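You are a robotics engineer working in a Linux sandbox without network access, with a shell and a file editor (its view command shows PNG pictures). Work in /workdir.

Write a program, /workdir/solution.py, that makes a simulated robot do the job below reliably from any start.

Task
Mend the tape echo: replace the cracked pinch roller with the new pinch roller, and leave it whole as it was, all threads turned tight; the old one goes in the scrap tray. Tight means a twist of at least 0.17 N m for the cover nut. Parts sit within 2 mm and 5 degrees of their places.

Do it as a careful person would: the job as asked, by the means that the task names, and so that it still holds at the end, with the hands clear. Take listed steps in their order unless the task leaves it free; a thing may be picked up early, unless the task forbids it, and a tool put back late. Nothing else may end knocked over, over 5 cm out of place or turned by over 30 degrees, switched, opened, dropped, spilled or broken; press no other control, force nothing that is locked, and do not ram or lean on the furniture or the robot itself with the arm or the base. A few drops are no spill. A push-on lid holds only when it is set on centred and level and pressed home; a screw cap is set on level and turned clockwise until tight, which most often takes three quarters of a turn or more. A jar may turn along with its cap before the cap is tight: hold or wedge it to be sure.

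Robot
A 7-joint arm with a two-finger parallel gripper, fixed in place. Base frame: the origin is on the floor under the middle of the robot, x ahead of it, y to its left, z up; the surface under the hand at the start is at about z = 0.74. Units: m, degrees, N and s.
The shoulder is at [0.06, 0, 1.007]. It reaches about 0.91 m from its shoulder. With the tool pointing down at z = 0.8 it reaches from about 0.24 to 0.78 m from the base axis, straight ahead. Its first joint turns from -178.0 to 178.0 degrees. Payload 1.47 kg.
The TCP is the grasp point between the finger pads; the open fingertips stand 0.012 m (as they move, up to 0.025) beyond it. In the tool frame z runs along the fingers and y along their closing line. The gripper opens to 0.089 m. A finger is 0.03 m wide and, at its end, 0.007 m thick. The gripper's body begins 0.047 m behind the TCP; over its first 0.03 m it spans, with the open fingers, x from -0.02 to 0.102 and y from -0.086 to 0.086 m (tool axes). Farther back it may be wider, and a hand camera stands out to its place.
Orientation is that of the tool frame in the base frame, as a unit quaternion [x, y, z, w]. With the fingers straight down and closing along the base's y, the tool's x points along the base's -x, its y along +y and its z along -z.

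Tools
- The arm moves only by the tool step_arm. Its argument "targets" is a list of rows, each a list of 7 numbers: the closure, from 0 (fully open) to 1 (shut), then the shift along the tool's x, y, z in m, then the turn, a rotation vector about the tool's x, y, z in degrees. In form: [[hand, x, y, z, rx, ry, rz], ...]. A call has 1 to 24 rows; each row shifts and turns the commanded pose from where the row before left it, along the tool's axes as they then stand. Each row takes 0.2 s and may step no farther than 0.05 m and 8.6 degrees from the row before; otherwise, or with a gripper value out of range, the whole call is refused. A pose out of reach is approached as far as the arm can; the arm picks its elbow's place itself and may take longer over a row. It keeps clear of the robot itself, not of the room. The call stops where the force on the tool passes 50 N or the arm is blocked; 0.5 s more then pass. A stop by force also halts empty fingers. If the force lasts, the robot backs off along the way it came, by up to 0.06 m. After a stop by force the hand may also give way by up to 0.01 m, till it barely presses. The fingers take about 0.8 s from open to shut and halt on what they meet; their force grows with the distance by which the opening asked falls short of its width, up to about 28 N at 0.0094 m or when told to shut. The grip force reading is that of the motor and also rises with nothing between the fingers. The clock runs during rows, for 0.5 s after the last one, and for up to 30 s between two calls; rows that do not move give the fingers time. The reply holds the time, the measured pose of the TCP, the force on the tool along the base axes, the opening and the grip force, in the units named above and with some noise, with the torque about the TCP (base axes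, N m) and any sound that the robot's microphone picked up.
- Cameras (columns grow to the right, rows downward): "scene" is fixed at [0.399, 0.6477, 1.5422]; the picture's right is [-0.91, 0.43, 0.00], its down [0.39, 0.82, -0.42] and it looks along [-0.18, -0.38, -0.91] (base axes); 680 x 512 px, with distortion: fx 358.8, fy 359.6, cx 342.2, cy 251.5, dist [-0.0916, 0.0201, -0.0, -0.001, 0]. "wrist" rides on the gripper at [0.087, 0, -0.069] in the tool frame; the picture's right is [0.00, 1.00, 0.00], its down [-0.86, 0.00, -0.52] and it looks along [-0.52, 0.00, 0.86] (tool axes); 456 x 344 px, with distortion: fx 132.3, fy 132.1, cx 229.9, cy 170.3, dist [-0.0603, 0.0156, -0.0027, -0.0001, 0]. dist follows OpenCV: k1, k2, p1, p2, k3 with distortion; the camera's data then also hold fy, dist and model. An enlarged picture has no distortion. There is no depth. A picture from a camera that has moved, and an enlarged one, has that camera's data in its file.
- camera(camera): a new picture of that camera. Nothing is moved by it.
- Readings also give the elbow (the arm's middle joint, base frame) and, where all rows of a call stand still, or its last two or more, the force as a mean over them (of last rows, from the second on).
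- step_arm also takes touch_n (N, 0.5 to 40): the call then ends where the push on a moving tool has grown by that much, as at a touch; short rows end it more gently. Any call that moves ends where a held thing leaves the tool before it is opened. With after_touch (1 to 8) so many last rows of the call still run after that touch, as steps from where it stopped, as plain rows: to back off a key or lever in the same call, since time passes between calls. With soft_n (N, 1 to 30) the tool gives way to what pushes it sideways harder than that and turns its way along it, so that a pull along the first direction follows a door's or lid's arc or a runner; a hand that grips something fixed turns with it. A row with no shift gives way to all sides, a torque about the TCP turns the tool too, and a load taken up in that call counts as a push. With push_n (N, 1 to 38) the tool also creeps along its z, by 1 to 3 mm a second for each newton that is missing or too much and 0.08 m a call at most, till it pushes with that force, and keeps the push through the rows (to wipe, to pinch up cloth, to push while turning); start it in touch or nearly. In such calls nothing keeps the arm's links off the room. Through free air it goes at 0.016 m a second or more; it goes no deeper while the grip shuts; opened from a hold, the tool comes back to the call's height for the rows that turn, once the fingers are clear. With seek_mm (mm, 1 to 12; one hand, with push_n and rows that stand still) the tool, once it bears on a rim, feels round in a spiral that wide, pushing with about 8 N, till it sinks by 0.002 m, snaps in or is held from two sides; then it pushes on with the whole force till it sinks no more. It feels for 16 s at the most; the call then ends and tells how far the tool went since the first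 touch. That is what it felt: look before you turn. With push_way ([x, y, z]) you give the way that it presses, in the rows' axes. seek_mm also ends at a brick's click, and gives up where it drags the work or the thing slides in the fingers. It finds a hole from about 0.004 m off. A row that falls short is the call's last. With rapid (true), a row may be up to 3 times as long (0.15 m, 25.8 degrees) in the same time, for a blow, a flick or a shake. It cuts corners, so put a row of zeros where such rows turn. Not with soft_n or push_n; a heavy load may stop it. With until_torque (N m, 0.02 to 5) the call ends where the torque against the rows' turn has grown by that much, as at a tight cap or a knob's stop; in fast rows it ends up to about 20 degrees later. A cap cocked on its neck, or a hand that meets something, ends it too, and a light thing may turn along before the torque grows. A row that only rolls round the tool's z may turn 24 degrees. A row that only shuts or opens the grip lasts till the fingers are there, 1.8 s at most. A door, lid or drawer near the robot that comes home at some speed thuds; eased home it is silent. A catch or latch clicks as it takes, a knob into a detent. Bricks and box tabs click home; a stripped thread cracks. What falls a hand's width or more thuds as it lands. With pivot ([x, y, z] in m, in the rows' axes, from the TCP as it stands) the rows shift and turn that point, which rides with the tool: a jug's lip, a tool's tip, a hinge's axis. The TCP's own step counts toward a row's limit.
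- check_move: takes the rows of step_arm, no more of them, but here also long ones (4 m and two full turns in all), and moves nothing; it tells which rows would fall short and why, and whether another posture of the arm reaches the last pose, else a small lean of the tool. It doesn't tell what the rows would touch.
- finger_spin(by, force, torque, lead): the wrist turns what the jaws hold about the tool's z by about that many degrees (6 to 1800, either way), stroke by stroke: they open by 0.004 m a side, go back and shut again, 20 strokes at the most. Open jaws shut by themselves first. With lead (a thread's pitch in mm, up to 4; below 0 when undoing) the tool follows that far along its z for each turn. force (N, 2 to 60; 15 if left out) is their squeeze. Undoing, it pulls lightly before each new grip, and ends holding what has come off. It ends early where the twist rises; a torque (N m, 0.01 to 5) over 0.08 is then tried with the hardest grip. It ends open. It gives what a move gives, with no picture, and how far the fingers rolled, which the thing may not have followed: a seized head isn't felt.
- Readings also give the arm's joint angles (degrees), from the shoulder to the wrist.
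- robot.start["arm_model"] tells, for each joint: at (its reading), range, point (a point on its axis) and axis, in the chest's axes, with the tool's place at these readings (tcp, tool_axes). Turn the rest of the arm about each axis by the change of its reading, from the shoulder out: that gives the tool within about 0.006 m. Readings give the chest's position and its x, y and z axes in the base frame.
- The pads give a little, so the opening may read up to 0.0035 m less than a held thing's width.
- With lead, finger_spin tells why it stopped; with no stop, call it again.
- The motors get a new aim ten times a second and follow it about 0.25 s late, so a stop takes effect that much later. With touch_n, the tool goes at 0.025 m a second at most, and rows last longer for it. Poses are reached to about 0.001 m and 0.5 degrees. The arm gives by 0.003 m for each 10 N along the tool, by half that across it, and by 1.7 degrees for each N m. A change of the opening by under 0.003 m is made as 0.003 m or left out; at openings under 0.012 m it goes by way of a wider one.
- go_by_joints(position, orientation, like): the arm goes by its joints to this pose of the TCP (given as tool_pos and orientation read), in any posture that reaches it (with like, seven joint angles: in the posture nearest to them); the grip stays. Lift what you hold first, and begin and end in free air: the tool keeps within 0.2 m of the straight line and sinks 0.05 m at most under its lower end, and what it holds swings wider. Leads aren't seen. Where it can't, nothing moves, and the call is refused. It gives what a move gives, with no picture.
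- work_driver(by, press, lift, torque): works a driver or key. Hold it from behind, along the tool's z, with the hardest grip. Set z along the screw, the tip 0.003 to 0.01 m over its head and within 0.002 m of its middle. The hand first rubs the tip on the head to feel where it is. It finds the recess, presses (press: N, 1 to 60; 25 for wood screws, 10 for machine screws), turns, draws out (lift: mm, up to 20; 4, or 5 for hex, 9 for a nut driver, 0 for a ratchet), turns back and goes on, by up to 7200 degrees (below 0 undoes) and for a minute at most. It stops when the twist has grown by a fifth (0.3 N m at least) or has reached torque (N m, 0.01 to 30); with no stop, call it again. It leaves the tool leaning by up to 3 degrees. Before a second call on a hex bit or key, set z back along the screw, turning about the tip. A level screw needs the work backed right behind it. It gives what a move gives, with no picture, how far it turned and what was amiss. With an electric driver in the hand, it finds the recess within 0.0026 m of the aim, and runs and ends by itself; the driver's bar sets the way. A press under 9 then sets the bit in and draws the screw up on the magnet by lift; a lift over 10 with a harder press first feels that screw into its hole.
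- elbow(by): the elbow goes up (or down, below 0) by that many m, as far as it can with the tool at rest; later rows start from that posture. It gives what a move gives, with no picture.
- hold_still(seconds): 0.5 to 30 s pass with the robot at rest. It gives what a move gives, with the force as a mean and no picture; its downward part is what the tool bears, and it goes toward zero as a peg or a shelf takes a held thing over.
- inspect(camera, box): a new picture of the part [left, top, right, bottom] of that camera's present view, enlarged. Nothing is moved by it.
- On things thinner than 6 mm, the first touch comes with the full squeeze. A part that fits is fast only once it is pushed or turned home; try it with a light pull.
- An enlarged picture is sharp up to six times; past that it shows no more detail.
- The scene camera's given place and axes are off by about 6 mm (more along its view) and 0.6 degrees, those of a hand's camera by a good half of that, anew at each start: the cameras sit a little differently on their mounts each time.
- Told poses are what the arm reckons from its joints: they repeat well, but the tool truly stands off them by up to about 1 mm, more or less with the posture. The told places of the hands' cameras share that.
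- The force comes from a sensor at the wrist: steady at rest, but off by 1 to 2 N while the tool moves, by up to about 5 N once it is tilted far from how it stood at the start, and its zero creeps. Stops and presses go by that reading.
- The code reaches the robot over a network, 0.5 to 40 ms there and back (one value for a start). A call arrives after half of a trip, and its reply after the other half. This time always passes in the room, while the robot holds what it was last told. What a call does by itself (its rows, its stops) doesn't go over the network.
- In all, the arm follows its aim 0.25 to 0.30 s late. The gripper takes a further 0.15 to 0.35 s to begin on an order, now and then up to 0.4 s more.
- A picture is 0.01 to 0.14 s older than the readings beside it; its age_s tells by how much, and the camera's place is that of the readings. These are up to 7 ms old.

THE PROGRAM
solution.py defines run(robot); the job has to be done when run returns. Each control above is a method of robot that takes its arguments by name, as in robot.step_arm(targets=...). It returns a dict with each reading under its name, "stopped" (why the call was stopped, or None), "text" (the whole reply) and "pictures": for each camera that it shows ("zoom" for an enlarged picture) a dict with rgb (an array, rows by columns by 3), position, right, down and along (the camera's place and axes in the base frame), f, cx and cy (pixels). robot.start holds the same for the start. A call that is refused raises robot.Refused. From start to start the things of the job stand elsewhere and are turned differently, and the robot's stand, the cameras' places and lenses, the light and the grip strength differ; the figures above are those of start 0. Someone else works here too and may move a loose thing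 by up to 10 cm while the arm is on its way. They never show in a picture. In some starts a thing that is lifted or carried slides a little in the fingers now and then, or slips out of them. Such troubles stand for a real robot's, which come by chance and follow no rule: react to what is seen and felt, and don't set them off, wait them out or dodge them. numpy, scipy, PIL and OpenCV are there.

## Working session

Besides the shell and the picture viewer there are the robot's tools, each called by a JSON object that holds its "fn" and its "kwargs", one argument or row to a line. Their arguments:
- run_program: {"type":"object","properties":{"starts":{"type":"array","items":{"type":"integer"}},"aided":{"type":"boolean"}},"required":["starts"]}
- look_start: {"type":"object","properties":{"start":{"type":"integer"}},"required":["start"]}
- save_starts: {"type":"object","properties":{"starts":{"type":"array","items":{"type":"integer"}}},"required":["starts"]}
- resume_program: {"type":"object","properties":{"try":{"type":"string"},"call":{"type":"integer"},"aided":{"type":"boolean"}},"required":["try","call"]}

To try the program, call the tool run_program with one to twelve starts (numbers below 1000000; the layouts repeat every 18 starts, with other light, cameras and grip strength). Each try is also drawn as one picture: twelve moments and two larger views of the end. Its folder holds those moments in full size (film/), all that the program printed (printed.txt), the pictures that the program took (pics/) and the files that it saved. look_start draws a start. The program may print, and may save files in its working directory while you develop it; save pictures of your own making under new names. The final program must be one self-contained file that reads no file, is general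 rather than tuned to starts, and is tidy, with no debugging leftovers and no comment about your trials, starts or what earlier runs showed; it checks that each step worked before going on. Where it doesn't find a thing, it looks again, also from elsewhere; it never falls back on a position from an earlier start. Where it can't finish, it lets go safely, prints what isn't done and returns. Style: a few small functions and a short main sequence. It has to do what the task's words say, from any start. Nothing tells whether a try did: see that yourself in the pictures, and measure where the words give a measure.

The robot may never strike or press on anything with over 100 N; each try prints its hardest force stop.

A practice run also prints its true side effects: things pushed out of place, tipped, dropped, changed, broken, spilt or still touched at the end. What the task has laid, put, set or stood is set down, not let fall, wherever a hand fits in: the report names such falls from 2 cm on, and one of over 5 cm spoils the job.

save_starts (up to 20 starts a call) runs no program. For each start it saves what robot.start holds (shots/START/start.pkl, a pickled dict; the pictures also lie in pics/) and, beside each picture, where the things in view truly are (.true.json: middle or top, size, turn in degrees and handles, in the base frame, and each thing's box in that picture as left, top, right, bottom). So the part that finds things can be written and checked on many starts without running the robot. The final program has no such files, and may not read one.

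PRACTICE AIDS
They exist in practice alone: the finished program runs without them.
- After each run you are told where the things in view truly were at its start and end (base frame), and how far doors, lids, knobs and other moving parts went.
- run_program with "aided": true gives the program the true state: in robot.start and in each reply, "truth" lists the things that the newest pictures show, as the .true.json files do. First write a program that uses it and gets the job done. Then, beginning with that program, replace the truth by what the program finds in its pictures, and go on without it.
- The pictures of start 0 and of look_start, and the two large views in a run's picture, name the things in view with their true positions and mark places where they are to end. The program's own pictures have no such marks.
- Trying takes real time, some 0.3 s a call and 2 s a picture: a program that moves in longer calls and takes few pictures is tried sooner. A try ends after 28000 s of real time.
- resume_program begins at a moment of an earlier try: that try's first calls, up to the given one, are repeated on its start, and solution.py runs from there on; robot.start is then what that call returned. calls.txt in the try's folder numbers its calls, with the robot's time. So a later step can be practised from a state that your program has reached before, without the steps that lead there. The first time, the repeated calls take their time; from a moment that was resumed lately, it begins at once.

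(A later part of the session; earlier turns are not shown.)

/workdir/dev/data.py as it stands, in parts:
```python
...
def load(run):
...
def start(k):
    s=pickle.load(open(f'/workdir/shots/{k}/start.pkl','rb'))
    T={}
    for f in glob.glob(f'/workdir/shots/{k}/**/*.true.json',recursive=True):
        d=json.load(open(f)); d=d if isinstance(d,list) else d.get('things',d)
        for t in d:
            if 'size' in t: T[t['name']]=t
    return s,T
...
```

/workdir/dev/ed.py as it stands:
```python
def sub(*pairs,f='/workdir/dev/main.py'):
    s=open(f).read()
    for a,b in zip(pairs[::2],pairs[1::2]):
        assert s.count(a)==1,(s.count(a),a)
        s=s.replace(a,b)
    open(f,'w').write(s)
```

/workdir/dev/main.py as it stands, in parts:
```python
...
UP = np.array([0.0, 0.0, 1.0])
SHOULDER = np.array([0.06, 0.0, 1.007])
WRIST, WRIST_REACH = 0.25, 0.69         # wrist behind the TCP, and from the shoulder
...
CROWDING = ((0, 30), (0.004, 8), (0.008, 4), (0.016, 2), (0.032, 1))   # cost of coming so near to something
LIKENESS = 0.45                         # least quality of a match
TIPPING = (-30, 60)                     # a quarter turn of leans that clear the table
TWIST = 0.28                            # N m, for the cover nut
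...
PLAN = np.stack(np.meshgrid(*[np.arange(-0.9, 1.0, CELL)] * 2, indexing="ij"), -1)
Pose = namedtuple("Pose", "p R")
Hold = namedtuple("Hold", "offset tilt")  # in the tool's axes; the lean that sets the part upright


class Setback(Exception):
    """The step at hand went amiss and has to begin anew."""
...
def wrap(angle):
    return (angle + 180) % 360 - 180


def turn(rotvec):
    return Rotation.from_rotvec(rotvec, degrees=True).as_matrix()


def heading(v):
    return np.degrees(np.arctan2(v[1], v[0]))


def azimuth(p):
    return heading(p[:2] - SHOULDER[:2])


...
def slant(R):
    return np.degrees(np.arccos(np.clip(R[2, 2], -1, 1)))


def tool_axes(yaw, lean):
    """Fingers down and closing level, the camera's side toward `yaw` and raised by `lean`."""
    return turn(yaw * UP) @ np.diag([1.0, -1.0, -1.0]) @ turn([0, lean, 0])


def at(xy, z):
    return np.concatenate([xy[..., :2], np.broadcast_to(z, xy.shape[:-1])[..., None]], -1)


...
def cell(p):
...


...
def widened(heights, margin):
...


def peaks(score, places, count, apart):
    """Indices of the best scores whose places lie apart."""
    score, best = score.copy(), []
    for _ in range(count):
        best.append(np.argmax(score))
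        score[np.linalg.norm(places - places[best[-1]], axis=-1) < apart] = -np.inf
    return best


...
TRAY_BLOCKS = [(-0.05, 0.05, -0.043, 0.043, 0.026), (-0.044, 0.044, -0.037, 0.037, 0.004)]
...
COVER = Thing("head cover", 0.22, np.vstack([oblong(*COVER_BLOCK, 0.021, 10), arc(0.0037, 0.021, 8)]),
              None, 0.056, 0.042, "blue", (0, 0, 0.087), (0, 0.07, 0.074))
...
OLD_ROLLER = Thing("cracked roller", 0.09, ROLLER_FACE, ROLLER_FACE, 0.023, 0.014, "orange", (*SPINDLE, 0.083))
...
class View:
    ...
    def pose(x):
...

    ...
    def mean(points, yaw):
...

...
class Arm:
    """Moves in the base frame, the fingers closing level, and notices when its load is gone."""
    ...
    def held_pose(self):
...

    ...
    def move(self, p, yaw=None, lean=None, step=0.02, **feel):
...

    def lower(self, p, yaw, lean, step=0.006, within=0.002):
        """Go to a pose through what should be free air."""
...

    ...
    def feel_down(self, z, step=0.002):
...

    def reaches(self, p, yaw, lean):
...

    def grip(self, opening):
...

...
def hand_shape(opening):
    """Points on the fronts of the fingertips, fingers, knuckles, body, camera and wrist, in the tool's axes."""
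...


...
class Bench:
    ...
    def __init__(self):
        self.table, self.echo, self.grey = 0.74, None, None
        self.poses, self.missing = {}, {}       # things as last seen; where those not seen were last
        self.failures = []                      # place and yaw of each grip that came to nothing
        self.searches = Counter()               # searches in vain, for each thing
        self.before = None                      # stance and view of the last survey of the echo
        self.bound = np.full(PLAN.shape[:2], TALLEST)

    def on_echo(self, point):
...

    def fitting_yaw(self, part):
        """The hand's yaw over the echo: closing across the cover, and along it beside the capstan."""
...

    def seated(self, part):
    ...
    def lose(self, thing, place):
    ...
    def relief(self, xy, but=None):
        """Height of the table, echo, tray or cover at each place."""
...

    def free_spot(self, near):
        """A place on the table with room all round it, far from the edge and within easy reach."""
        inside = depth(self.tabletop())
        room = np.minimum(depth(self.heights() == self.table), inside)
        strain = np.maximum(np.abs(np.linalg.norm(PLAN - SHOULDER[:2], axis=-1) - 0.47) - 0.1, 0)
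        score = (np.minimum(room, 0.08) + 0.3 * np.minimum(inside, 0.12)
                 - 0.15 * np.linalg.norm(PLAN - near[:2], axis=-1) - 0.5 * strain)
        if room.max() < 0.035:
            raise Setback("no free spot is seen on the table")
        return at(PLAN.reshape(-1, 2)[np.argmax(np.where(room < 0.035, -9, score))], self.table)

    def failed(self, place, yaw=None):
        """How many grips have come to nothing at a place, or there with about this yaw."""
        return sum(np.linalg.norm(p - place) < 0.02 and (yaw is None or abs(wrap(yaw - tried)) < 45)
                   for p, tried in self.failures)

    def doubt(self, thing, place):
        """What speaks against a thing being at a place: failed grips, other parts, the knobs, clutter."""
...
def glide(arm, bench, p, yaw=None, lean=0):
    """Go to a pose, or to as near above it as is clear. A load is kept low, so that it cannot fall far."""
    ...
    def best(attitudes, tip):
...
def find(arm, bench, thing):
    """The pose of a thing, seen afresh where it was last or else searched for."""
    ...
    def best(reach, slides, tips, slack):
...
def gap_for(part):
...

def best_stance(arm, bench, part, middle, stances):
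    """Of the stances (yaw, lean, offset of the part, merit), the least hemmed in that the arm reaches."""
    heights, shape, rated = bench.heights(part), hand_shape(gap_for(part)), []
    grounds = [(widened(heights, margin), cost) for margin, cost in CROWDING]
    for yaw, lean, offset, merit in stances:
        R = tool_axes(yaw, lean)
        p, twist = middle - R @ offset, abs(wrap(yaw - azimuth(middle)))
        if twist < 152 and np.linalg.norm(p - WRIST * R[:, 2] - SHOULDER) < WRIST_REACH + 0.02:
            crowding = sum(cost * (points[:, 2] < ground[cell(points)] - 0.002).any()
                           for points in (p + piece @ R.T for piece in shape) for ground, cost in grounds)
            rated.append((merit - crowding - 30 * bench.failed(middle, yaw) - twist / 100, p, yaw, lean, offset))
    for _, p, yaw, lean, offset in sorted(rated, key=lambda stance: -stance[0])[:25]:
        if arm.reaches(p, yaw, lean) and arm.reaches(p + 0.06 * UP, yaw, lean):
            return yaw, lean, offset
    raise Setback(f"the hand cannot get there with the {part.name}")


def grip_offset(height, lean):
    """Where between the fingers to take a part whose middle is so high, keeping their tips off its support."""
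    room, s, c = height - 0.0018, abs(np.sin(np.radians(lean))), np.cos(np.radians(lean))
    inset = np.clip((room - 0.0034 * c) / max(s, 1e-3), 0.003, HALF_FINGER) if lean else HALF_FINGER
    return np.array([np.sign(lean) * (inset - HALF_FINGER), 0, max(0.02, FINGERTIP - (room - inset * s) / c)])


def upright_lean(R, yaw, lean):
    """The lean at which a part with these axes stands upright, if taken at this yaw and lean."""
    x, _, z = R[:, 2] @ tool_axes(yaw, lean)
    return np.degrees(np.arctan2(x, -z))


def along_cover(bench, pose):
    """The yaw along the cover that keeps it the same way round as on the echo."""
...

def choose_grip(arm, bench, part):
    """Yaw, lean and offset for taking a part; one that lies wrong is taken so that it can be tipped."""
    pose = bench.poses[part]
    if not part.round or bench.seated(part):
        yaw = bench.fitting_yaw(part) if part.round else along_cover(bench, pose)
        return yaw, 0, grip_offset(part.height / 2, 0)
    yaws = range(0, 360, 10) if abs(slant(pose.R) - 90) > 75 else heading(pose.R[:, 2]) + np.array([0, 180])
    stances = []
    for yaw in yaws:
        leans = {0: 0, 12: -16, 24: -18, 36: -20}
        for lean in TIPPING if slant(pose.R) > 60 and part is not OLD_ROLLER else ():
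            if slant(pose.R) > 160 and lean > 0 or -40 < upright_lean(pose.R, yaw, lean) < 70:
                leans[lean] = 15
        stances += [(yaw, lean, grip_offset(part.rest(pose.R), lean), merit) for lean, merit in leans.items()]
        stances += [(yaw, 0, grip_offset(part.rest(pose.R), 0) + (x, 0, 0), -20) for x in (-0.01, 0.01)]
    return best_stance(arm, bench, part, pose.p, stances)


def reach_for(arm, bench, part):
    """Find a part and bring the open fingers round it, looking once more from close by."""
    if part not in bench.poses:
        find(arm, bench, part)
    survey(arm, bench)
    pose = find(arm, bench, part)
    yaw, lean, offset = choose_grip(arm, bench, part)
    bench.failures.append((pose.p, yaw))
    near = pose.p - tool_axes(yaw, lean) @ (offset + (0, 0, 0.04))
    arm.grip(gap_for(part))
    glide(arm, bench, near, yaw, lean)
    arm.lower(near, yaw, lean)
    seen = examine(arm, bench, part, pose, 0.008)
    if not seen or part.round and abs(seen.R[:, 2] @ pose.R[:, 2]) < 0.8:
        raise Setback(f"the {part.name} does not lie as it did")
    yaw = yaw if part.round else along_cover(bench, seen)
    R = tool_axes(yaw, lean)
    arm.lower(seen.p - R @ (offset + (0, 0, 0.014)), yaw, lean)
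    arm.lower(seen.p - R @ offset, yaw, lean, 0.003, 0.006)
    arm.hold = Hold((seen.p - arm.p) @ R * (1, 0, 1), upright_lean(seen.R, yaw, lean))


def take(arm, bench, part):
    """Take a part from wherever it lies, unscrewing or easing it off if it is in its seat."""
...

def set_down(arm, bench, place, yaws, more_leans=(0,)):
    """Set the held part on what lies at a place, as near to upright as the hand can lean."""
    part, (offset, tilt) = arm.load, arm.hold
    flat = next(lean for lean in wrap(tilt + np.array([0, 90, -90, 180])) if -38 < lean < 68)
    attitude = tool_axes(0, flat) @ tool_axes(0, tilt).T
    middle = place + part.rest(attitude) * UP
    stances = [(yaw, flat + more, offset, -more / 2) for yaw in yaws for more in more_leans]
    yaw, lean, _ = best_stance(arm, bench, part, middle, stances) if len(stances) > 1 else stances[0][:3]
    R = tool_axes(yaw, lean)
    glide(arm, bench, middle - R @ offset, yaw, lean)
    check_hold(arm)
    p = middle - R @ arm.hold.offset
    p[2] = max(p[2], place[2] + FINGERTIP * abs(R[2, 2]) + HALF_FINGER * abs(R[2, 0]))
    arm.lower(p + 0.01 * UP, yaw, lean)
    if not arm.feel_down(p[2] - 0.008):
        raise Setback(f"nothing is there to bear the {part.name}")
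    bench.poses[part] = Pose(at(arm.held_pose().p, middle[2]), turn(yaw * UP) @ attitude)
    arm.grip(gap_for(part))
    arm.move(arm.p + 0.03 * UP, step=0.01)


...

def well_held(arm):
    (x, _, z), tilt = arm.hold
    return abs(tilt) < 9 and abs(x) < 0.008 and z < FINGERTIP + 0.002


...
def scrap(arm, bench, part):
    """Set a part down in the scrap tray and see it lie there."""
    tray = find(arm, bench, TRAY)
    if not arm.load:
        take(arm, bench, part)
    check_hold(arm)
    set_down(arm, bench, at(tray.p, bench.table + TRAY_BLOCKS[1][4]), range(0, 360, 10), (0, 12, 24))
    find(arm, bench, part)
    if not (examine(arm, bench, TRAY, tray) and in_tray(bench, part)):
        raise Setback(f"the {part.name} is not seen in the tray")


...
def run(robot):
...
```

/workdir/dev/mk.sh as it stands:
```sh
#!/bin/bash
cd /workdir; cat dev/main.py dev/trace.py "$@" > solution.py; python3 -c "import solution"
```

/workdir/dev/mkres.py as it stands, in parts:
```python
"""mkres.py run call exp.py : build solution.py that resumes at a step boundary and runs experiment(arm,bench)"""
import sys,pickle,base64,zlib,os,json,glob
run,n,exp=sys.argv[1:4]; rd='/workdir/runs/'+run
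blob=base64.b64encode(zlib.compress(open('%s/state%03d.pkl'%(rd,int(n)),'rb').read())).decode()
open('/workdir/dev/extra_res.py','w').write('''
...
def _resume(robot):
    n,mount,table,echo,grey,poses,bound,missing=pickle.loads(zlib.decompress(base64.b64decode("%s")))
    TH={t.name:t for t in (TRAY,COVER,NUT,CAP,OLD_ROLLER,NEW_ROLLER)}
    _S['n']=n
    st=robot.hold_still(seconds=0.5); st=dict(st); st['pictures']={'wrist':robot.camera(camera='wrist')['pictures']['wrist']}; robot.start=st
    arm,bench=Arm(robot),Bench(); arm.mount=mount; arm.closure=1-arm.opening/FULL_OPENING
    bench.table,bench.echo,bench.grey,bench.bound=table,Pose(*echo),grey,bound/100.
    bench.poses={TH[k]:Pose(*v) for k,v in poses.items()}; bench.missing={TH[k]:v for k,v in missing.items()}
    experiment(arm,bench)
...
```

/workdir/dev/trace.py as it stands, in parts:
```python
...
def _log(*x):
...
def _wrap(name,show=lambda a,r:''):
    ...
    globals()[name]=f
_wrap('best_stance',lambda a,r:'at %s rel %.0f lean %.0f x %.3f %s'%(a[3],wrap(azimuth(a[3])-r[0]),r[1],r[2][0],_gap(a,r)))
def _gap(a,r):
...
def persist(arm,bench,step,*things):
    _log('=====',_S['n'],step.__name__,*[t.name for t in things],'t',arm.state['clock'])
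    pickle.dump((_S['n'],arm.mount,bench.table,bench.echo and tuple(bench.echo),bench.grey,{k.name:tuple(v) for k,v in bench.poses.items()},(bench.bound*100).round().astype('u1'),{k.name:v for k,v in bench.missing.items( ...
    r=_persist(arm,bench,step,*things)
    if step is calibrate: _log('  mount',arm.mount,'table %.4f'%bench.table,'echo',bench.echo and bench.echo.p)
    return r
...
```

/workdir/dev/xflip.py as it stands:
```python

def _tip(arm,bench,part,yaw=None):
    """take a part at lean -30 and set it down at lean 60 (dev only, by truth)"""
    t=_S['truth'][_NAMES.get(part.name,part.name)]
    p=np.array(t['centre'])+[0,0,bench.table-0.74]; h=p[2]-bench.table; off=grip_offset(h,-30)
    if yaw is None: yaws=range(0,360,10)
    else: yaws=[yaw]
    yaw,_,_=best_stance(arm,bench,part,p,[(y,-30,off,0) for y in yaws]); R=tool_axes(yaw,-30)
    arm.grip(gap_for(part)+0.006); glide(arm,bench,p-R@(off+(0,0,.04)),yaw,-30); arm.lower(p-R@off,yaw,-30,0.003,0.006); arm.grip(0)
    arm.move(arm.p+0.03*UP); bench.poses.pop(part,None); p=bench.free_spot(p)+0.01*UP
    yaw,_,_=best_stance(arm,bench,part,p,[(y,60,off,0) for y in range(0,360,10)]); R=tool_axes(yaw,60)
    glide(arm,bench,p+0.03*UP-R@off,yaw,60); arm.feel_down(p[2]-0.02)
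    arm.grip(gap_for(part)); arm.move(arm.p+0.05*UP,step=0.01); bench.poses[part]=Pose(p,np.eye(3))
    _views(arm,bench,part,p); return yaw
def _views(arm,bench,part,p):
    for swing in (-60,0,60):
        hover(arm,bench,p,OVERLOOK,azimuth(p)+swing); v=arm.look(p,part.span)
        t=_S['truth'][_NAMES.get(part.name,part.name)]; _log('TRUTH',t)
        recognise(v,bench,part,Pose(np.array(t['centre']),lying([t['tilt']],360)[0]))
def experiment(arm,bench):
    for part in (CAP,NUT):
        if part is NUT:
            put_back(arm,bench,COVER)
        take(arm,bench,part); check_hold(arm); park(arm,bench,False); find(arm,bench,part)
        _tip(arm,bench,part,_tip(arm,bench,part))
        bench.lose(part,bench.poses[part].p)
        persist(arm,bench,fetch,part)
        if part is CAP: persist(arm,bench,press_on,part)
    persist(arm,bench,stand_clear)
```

```bash
cd /workdir/dev; python3 - <<'E'
from ed import sub
s=open('main.py').read()
a=s.index('def best_stance'); b=s.index('def grip_offset')
s=s[:a]+'''def best_stance(arm, bench, part, stances):
    """Of the stances, each with its merit, the least hemmed in that the arm reaches; noted as being tried."""
    heights, shape, rated = bench.heights(part), hand_shape(gap_for(part)), []
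    grounds = [(widened(heights, margin), cost) for margin, cost in CROWDING]
    for stance, merit in stances:
        R, twist = tool_axes(stance.yaw, stance.lean), abs(wrap(stance.yaw - azimuth(stance.middle)))
        p = stance.middle - R @ stance.offset
        if twist < 152 and np.linalg.norm(p - WRIST * R[:, 2] - SHOULDER) < WRIST_REACH + 0.02:
            pieces = [(points[:, 2] + 0.002, cell(points)) for points in (p + piece @ R.T for piece in shape)]
            crowding = sum(cost * (z < ground[cells]).any() for z, cells in pieces for ground, cost in grounds)
            rated.append((merit - crowding - 30 * bench.failed(stance.middle, stance.yaw) - twist / 100, p, stance))
    for _, p, stance in sorted(rated, key=lambda entry: -entry[0])[:25]:
        if all(arm.reaches(p + rise * UP, stance.yaw, stance.lean) for rise in (0, 0.06)):
            bench.failures.append((stance.middle, stance.yaw))
            return stance
    raise Setback(f"the hand cannot get there with the {part.name}")


'''+s[b:]
a=s.index('def choose_grip'); b=s.index('def reach_for')
s=s[:a]+'''def settles_at(inclination):
    """How a round part comes to lie if let go at this angle from upright: 0, 90 or 180, or None if in doubt."""
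    inclination = abs(wrap(inclination))
    return 0 if inclination < 36 else 90 if 70 < inclination < 110 else 180 if inclination > 144 else None


def grips(bench, part):
    """The ways to take a part, with their merits; one that lies wrong is best taken so that it can be tipped."""
    middle, R = bench.poses[part]
    if not part.round or bench.seated(part):
        yaw = bench.fitting_yaw(part) if part.round else along_cover(bench, bench.poses[part])
        return [(Stance(middle, yaw, 0, grip_offset(part.height / 2, 0)), 0)]
    stances = []
    for yaw in range(0, 360, 10) if abs(slant(R) - 90) > 75 else heading(R[:, 2]) + np.array([0, 180]):
        for lean in (-30, -15, 0, 12, 24, 36, 48):
            tilt = upright_lean(part, R, yaw, lean) * (part is not OLD_ROLLER)
            left = abs(tilt - np.clip(tilt, *LEANS))
            merit = -16 * (abs(tilt) > 9) - abs(lean) / 6 - left / 3 - 25 * (left > 110 or left > 30 > slant(R) - 90)
            offset = grip_offset(part.rest(R), lean)
            stances += [(Stance(middle, yaw, lean, offset + (x, 0, 0)), merit - 2000 * abs(x))
                        for x in ((0,) if lean else (0, -0.01, 0.01))]
    return stances


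'''+s[b:]
a=s.index('def set_down'); b=s.index('def well_held')
s=s[:a]+'''def landings(arm, places, yaws):
    """The ways to set the held part on one of some places, with their merits: the more upright the better."""
    part, (offset, tilt) = arm.load, arm.hold
    stances = []
    for lean in {float(np.clip(tilt, *LEANS)), *range(LEANS[0], LEANS[1] + 1, 12)} if part.round else {0}:
        lie = settles_at(lean - tilt)
        if lie is not None:
            rest = part.rest(turn([0, lean - tilt, 0])) if part.round else part.height / 2
            merit = -abs(abs(wrap(lean - tilt)) - lie) / 2 - lie / 3 * (part is not OLD_ROLLER)
            stances += [(Stance(place + rest * UP, yaw, lean, offset), merit - 3 * rank)
                        for rank, place in enumerate(places) for yaw in yaws]
    return stances


def set_down(arm, bench, places, yaws=range(0, 360, 15)):
    """Set the held part on what lies at one of some places, feeling for the touch."""
    part = arm.load
    middle, yaw, lean, offset = best_stance(arm, bench, part, landings(arm, places, yaws))
    R = tool_axes(yaw, lean)
    glide(arm, bench, middle - R @ offset, yaw, lean)
    check_hold(arm)
    p = middle - R @ arm.hold.offset
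    arm.lower(p + 0.018 * UP, yaw, lean)
    if not arm.feel_down(p[2] - 0.008):
        raise Setback(f"nothing is there to bear the {part.name}")
    bench.failures.pop()
    inclination = wrap(arm.hold.tilt - lean)
    lie = turn(yaw * UP) @ turn([0, np.sign(inclination) * (settles_at(inclination) or 0), 0])
    bench.poses[part] = Pose(at(arm.held_pose().p, bench.relief(middle, part) + part.rest(lie)), lie)
    arm.grip(gap_for(part))
    arm.move(arm.p + 0.03 * UP, step=0.01)


def park(arm, bench, on_perch):
    """Set the held part down on its perch on the echo, or on a free spot of the table."""
    if arm.load is COVER:
        set_down(arm, bench, [bench.on_echo(COVER.perch).p], [bench.fitting_yaw(COVER)])
    else:
        set_down(arm, bench, [bench.on_echo(arm.load.perch).p] if on_perch else bench.free_spots(arm.p))


'''+s[b:]
open('main.py','w').write(s)
sub('TIPPING = (-30, 60)                     # a quarter turn of leans that clear the table','LEANS = (-30, 54)                       # of the hand, that keep it clear of the table',
'''Hold = namedtuple("Hold", "offset tilt")  # in the tool's axes; the lean that sets the part upright
''','''Hold = namedtuple("Hold", "offset tilt")    # a part's middle in the tool's axes; the lean that sets it upright
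Stance = namedtuple("Stance", "middle yaw lean offset")     # of the hand about a part's middle
''',
'''def upright_lean(R, yaw, lean):
    """The lean at which a part with these axes stands upright, if taken at this yaw and lean."""
    x, _, z = R[:, 2] @ tool_axes(yaw, lean)
    return np.degrees(np.arctan2(x, -z))
''','''def upright_lean(part, R, yaw, lean):
    """The lean at which a part with these axes stands upright, if taken at this yaw and lean."""
    x, _, z = R[:, 2] @ tool_axes(yaw, lean)
    tilt = np.degrees(np.arctan2(x, -z))
    return wrap(2 * (tilt - np.mean(LEANS))) / 2 + np.mean(LEANS) if part.top is part.under else tilt
''',
'upright_lean(seen.R, yaw, lean)','upright_lean(part, seen.R, yaw, lean)',
'''    yaw, lean, offset = choose_grip(arm, bench, part)
    bench.failures.append((pose.p, yaw))
''','''    _, yaw, lean, offset = best_stance(arm, bench, part, grips(bench, part))
''',
'''    def free_spot(self, near):
        """A place on the table with room all round it, far from the edge and within easy reach."""''',
'''    def free_spots(self, near):
        """Places on the table with room all round, far from the edge and within easy reach; the best first."""''',
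'''        if room.max() < 0.035:
            raise Setback("no free spot is seen on the table")
        return at(PLAN.reshape(-1, 2)[np.argmax(np.where(room < 0.035, -9, score))], self.table)
''','''        places, score = at(PLAN, self.table)[room > 0.035], score[room > 0.035]
        if not len(places):
            raise Setback("no free spot is seen on the table")
        return places[peaks(score, places, 4, 0.08)]
''',
'''    set_down(arm, bench, at(tray.p, bench.table + TRAY_BLOCKS[1][4]), range(0, 360, 10), (0, 12, 24))''',
'''    set_down(arm, bench, [at(tray.p, bench.table + TRAY_BLOCKS[1][4])])''',
'''    for _ in range(count):
        best.append(np.argmax(score))
''','''    while len(best) < count and np.isfinite(score).any():
        best.append(np.argmax(score))
''',
'# place and yaw of each grip that came to nothing','# place and yaw of each stance that came to nothing',
'How many grips have come','How many stances have come')
sub("_wrap('best_stance',lambda a,r:'at %s rel %.0f lean %.0f x %.3f %s'%(a[3],wrap(azimuth(a[3])-r[0]),r[1],r[2][0],_gap(a,r)))",
"_wrap('best_stance',lambda a,r:'at %s rel %.0f lean %.0f x %.3f %s'%(r[0],wrap(azimuth(r[0])-r[1]),r[2],r[3][0],_gap((*a[:3],r[0]),r[1:])))",
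"{k.name:v for k,v in bench.missing.items()}),open","{k.name:v for k,v in bench.missing.items()},arm.eye,arm.sight),open",f='trace.py')
sub("bound,missing=pickle","bound,missing,eye,sight=pickle","arm.mount=mount;","arm.mount=mount; arm.eye,arm.sight=eye,sight;",
"blob=base64.b64encode(zlib.compress(open('%s/state%03d.pkl'%(rd,int(n)),'rb').read())).decode()",
"""st=pickle.load(open('%s/state%03d.pkl'%(rd,int(n)),'rb'))
if len(st)<10:
    sys.path.insert(0,'/workdir/dev'); import main,types
    a=main.Arm(types.SimpleNamespace(start=pickle.load(open('/workdir/shots/%s/start.pkl'%run.split('start')[1],'rb')))); st+=(a.eye,a.sight)
blob=base64.b64encode(zlib.compress(pickle.dumps(st))).decode()""",f='mkres.py')
s=open('xflip.py').read()
a=s.index("def _tip"); b=s.index("def _views")
s=s[:a]+'''def _tip(arm,bench,part,yaw=None):
    global check_hold,grips
    ch,gr=check_hold,grips; p=bench.poses[part].p; R=bench.poses[part].R
    yaws=range(0,360,10) if abs(slant(R)-90)>45 else heading(R[:,2])+np.array([0,180])
    good=lambda y,l: abs(slant(R)-90)>45 or abs(wrap(upright_lean(part,R,y,l)+180-12))<60
    grips=lambda b,pt:[(Stance(p,y,l,grip_offset(part.rest(R),l)),0) for y in yaws for l in (-30,48) if good(y,l)]
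    take(arm,bench,part); lean=arm.lean; real=arm.hold.tilt
    check_hold=lambda a:True; arm.hold=Hold(arm.hold.offset,lean+80 if lean<0 else lean-78)
    set_down(arm,bench,bench.free_spots(arm.p)); check_hold,grips=ch,gr
    p=bench.poses[part].p; _views(arm,bench,part,p)
    bench.lose(part,p); find(arm,bench,part)
'''+s[b:]
s=s.replace('_tip(arm,bench,part,_tip(arm,bench,part))\n        bench.lose(part,bench.poses[part].p)','_tip(arm,bench,part)\n        if slant(bench.poses[part].R)<135: _tip(arm,bench,part)\n        _log("=== now righting")')
open('xflip.py','w').write(s)
E
python3 mkres.py 018_start1 321 xflip.py
```

```text
(no output)
```

{"fn": "resume_program", "kwargs": {
  "try": "018_start1",
  "call": 321,
  "aided": true
}}

```text
start 1: the program ran to its end; ended at 4452 s after 2992 calls; force stops 0; side effects: none; picture: runs/022_start1/film.png
truly, at the start (base frame, m): tape echo middle [0.458, -0.072, 0.8], turned -106.0 degrees; new pinch roller middle [0.475, 0.119, 0.747], turned -58.0 degrees; head cover middle [0.424, -0.062, 0.827], turned -106.0 degrees; cover nut middle [0.424, -0.062, 0.855], turned -106.0 degrees; scrap tray top [0.39, 0.155, 0.744], turned 99.0 degrees; tape echo mix knob middle [0.349, -0.129, 0.778], turned to 135.0 degrees (shut 0.0, open 270.0); badge tin middle [0.37, -0.315, 0.749], turned -78.0 degrees; tape echo repeat knob middle [0.36, -0.088, 0.778], turned to 135.0 degrees (shut 0.0, open 270.0); blue card box left front ear middle [0.382, -0.401, 0.741], turned to -0.0 degrees (shut 90.0, open 0.0); memory stick pack middle [0.47, -0.315, 0.748], turned -6.0 degrees; tape echo time knob middle [0.372, -0.048, 0.778], turned to 135.0 degrees (shut 0.0, open 270.0); blue card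 box left side middle [0.483, -0.401, 0.741], turned to 0.0 degrees (shut 90.0, open 0.0); blue card box inner wall middle [0.333, -0.52, 0.741], turned to 0.0 degrees (shut 90.0, open 0.0); blue card box wall top middle [0.358, -0.52, 0.741], turned to -0.0 degrees (shut 90.0, open 0.0); blue card box front wall middle [0.384, -0.52, 0.741], turned to -0.0 degrees (shut 90.0, open 0.0); cased cassette middle [0.6, -0.329, 0.775], turned 0.0 degrees
truly, at the end (base frame, m): tape echo middle [0.458, -0.072, 0.8], turned -106.0 degrees; head cover middle [0.424, -0.063, 0.827], turned -106.0 degrees; roller cap middle [0.612, -0.14, 0.745], turned 177.0 degrees; cover nut middle [0.576, 0.107, 0.747], turned -132.0 degrees; cracked pinch roller middle [0.391, 0.156, 0.751], turned -110.0 degrees; scrap tray top [0.39, 0.155, 0.744], turned 99.0 degrees; tape echo leaflet middle [0.765, 0.123, 0.873], turned -102.0 degrees; scrap tray middle [0.39, 0.155, 0.753], turned 99.0 degrees; tape echo time knob middle [0.372, -0.048, 0.778], turned to 135.0 degrees (shut 0.0, open 270.0); tape echo repeat knob middle [0.36, -0.088, 0.778], turned to 135.0 degrees (shut 0.0, open 270.0); tape echo mix knob middle [0.349, -0.129, 0.778], turned to 135.0 degrees (shut 0.0, open 270.0)
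truly, parts that move: tape echo mix knob turns from 0 (shut) to 270 (open) degrees: 135 at the start, 135 to 135 on the way, 135 at the end; tape echo repeat knob turns from 0 (shut) to 270 (open) degrees: 135 at the start, 135 to 135 on the way, 135 at the end; blue card box left front ear turns from 90 (shut) to 0 (open) degrees: -0 at the start, -0 to -0 on the way, -0 at the end; tape echo time knob turns from 0 (shut) to 270 (open) degrees: 135 at the start, 135 to 135 on the way, 135 at the end; blue card box left side turns from 90 (shut) to 0 (open) degrees: 0 at the start, 0 to 0 on the way, 0 at the end; blue card box inner wall turns from 90 (shut) to 0 (open) degrees: 0 at the start, 0 to 0 on the way, 0 at the end; blue card box wall top turns from 90 (shut) to 0 (open) degrees: -0 at the start, -0 to -0 on the way, -0 at the end; blue card box front wall turns from 90 (shut) to 0 (open) degrees: -0 at the start, -0 to -0 on the way, -0 at the end
[572] Setback: the roller cap does not come to sit well in the fingers
[749] Setback: the roller cap does not come to sit well in the fingers
[863] Setback: the roller cap does not lie as it did
[1071] Setback: the roller cap does not come to sit well in the fingers
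[1248] Setback: the roller cap does not come to sit well in the fingers
[1425] Setback: the roller cap does not come to sit well in the fingers
[1602] Setback: the roller cap does not come to sit well in the fingers
[1779] Setback: the roller cap does not come to sit well in the fingers
[1954] Setback: the roller cap does not come to sit well in the fingers
[2131] Setback: the roller cap does not come to sit well in the fingers
[2308] Setback: the roller cap does not come to sit well in the fingers
[2485] Setback: the roller cap does not come to sit well in the fingers
[2662] Setback: the roller cap does not come to sit well in the fingers
[2839] Setback: the roller cap does not come to sit well in the fingers
[3016] Setback: the roller cap does not come to sit well in the fingers
[3193] Setback: the roller cap does not come to sit well in the fingers
[3313] ^^^^^
  File "solution.py", line 1346, in _tip
    set_down(arm,bench,bench.free_spots(arm.p)); check_hold,grips=ch,gr
    ~~~~~~~~^^^^^^^^^^^^^^^^^^^^^^^^^^^^^^^^^^^
  File "solution.py", line 998, in set_down
    if not arm.feel_down(p[2] - 0.008):
           ~~~~~~~~~~~~~^^^^^^^^^^^^^^
  File "solution.py", line 458, in feel_down
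    return self.move(at(self.p, z), step=step, touch_n=2.5)
           ~~~~~~~~~^^^^^^^^^^^^^^^^^^^^^^^^^^^^^^^^^^^^^^^
  File "solution.py", line 445, in move
    return self.follow(self.course(p, yaw, lean, step), **feel)
           ~~~~~~~~~~~^^^^^^^^^^^^^^^^^^^^^^^^^^^^^^^^^^^^^^^^^
  File "solution.py", line 437, in follow
    stopped = self.call("step_arm", targets=rows[first:first + 24], **feel)
  File "solution.py", line 400, in call
    raise Setback(f"the {self.lost.name} has left the fingers")
<run_path>.Setback: the cover nut has left the fingers
```

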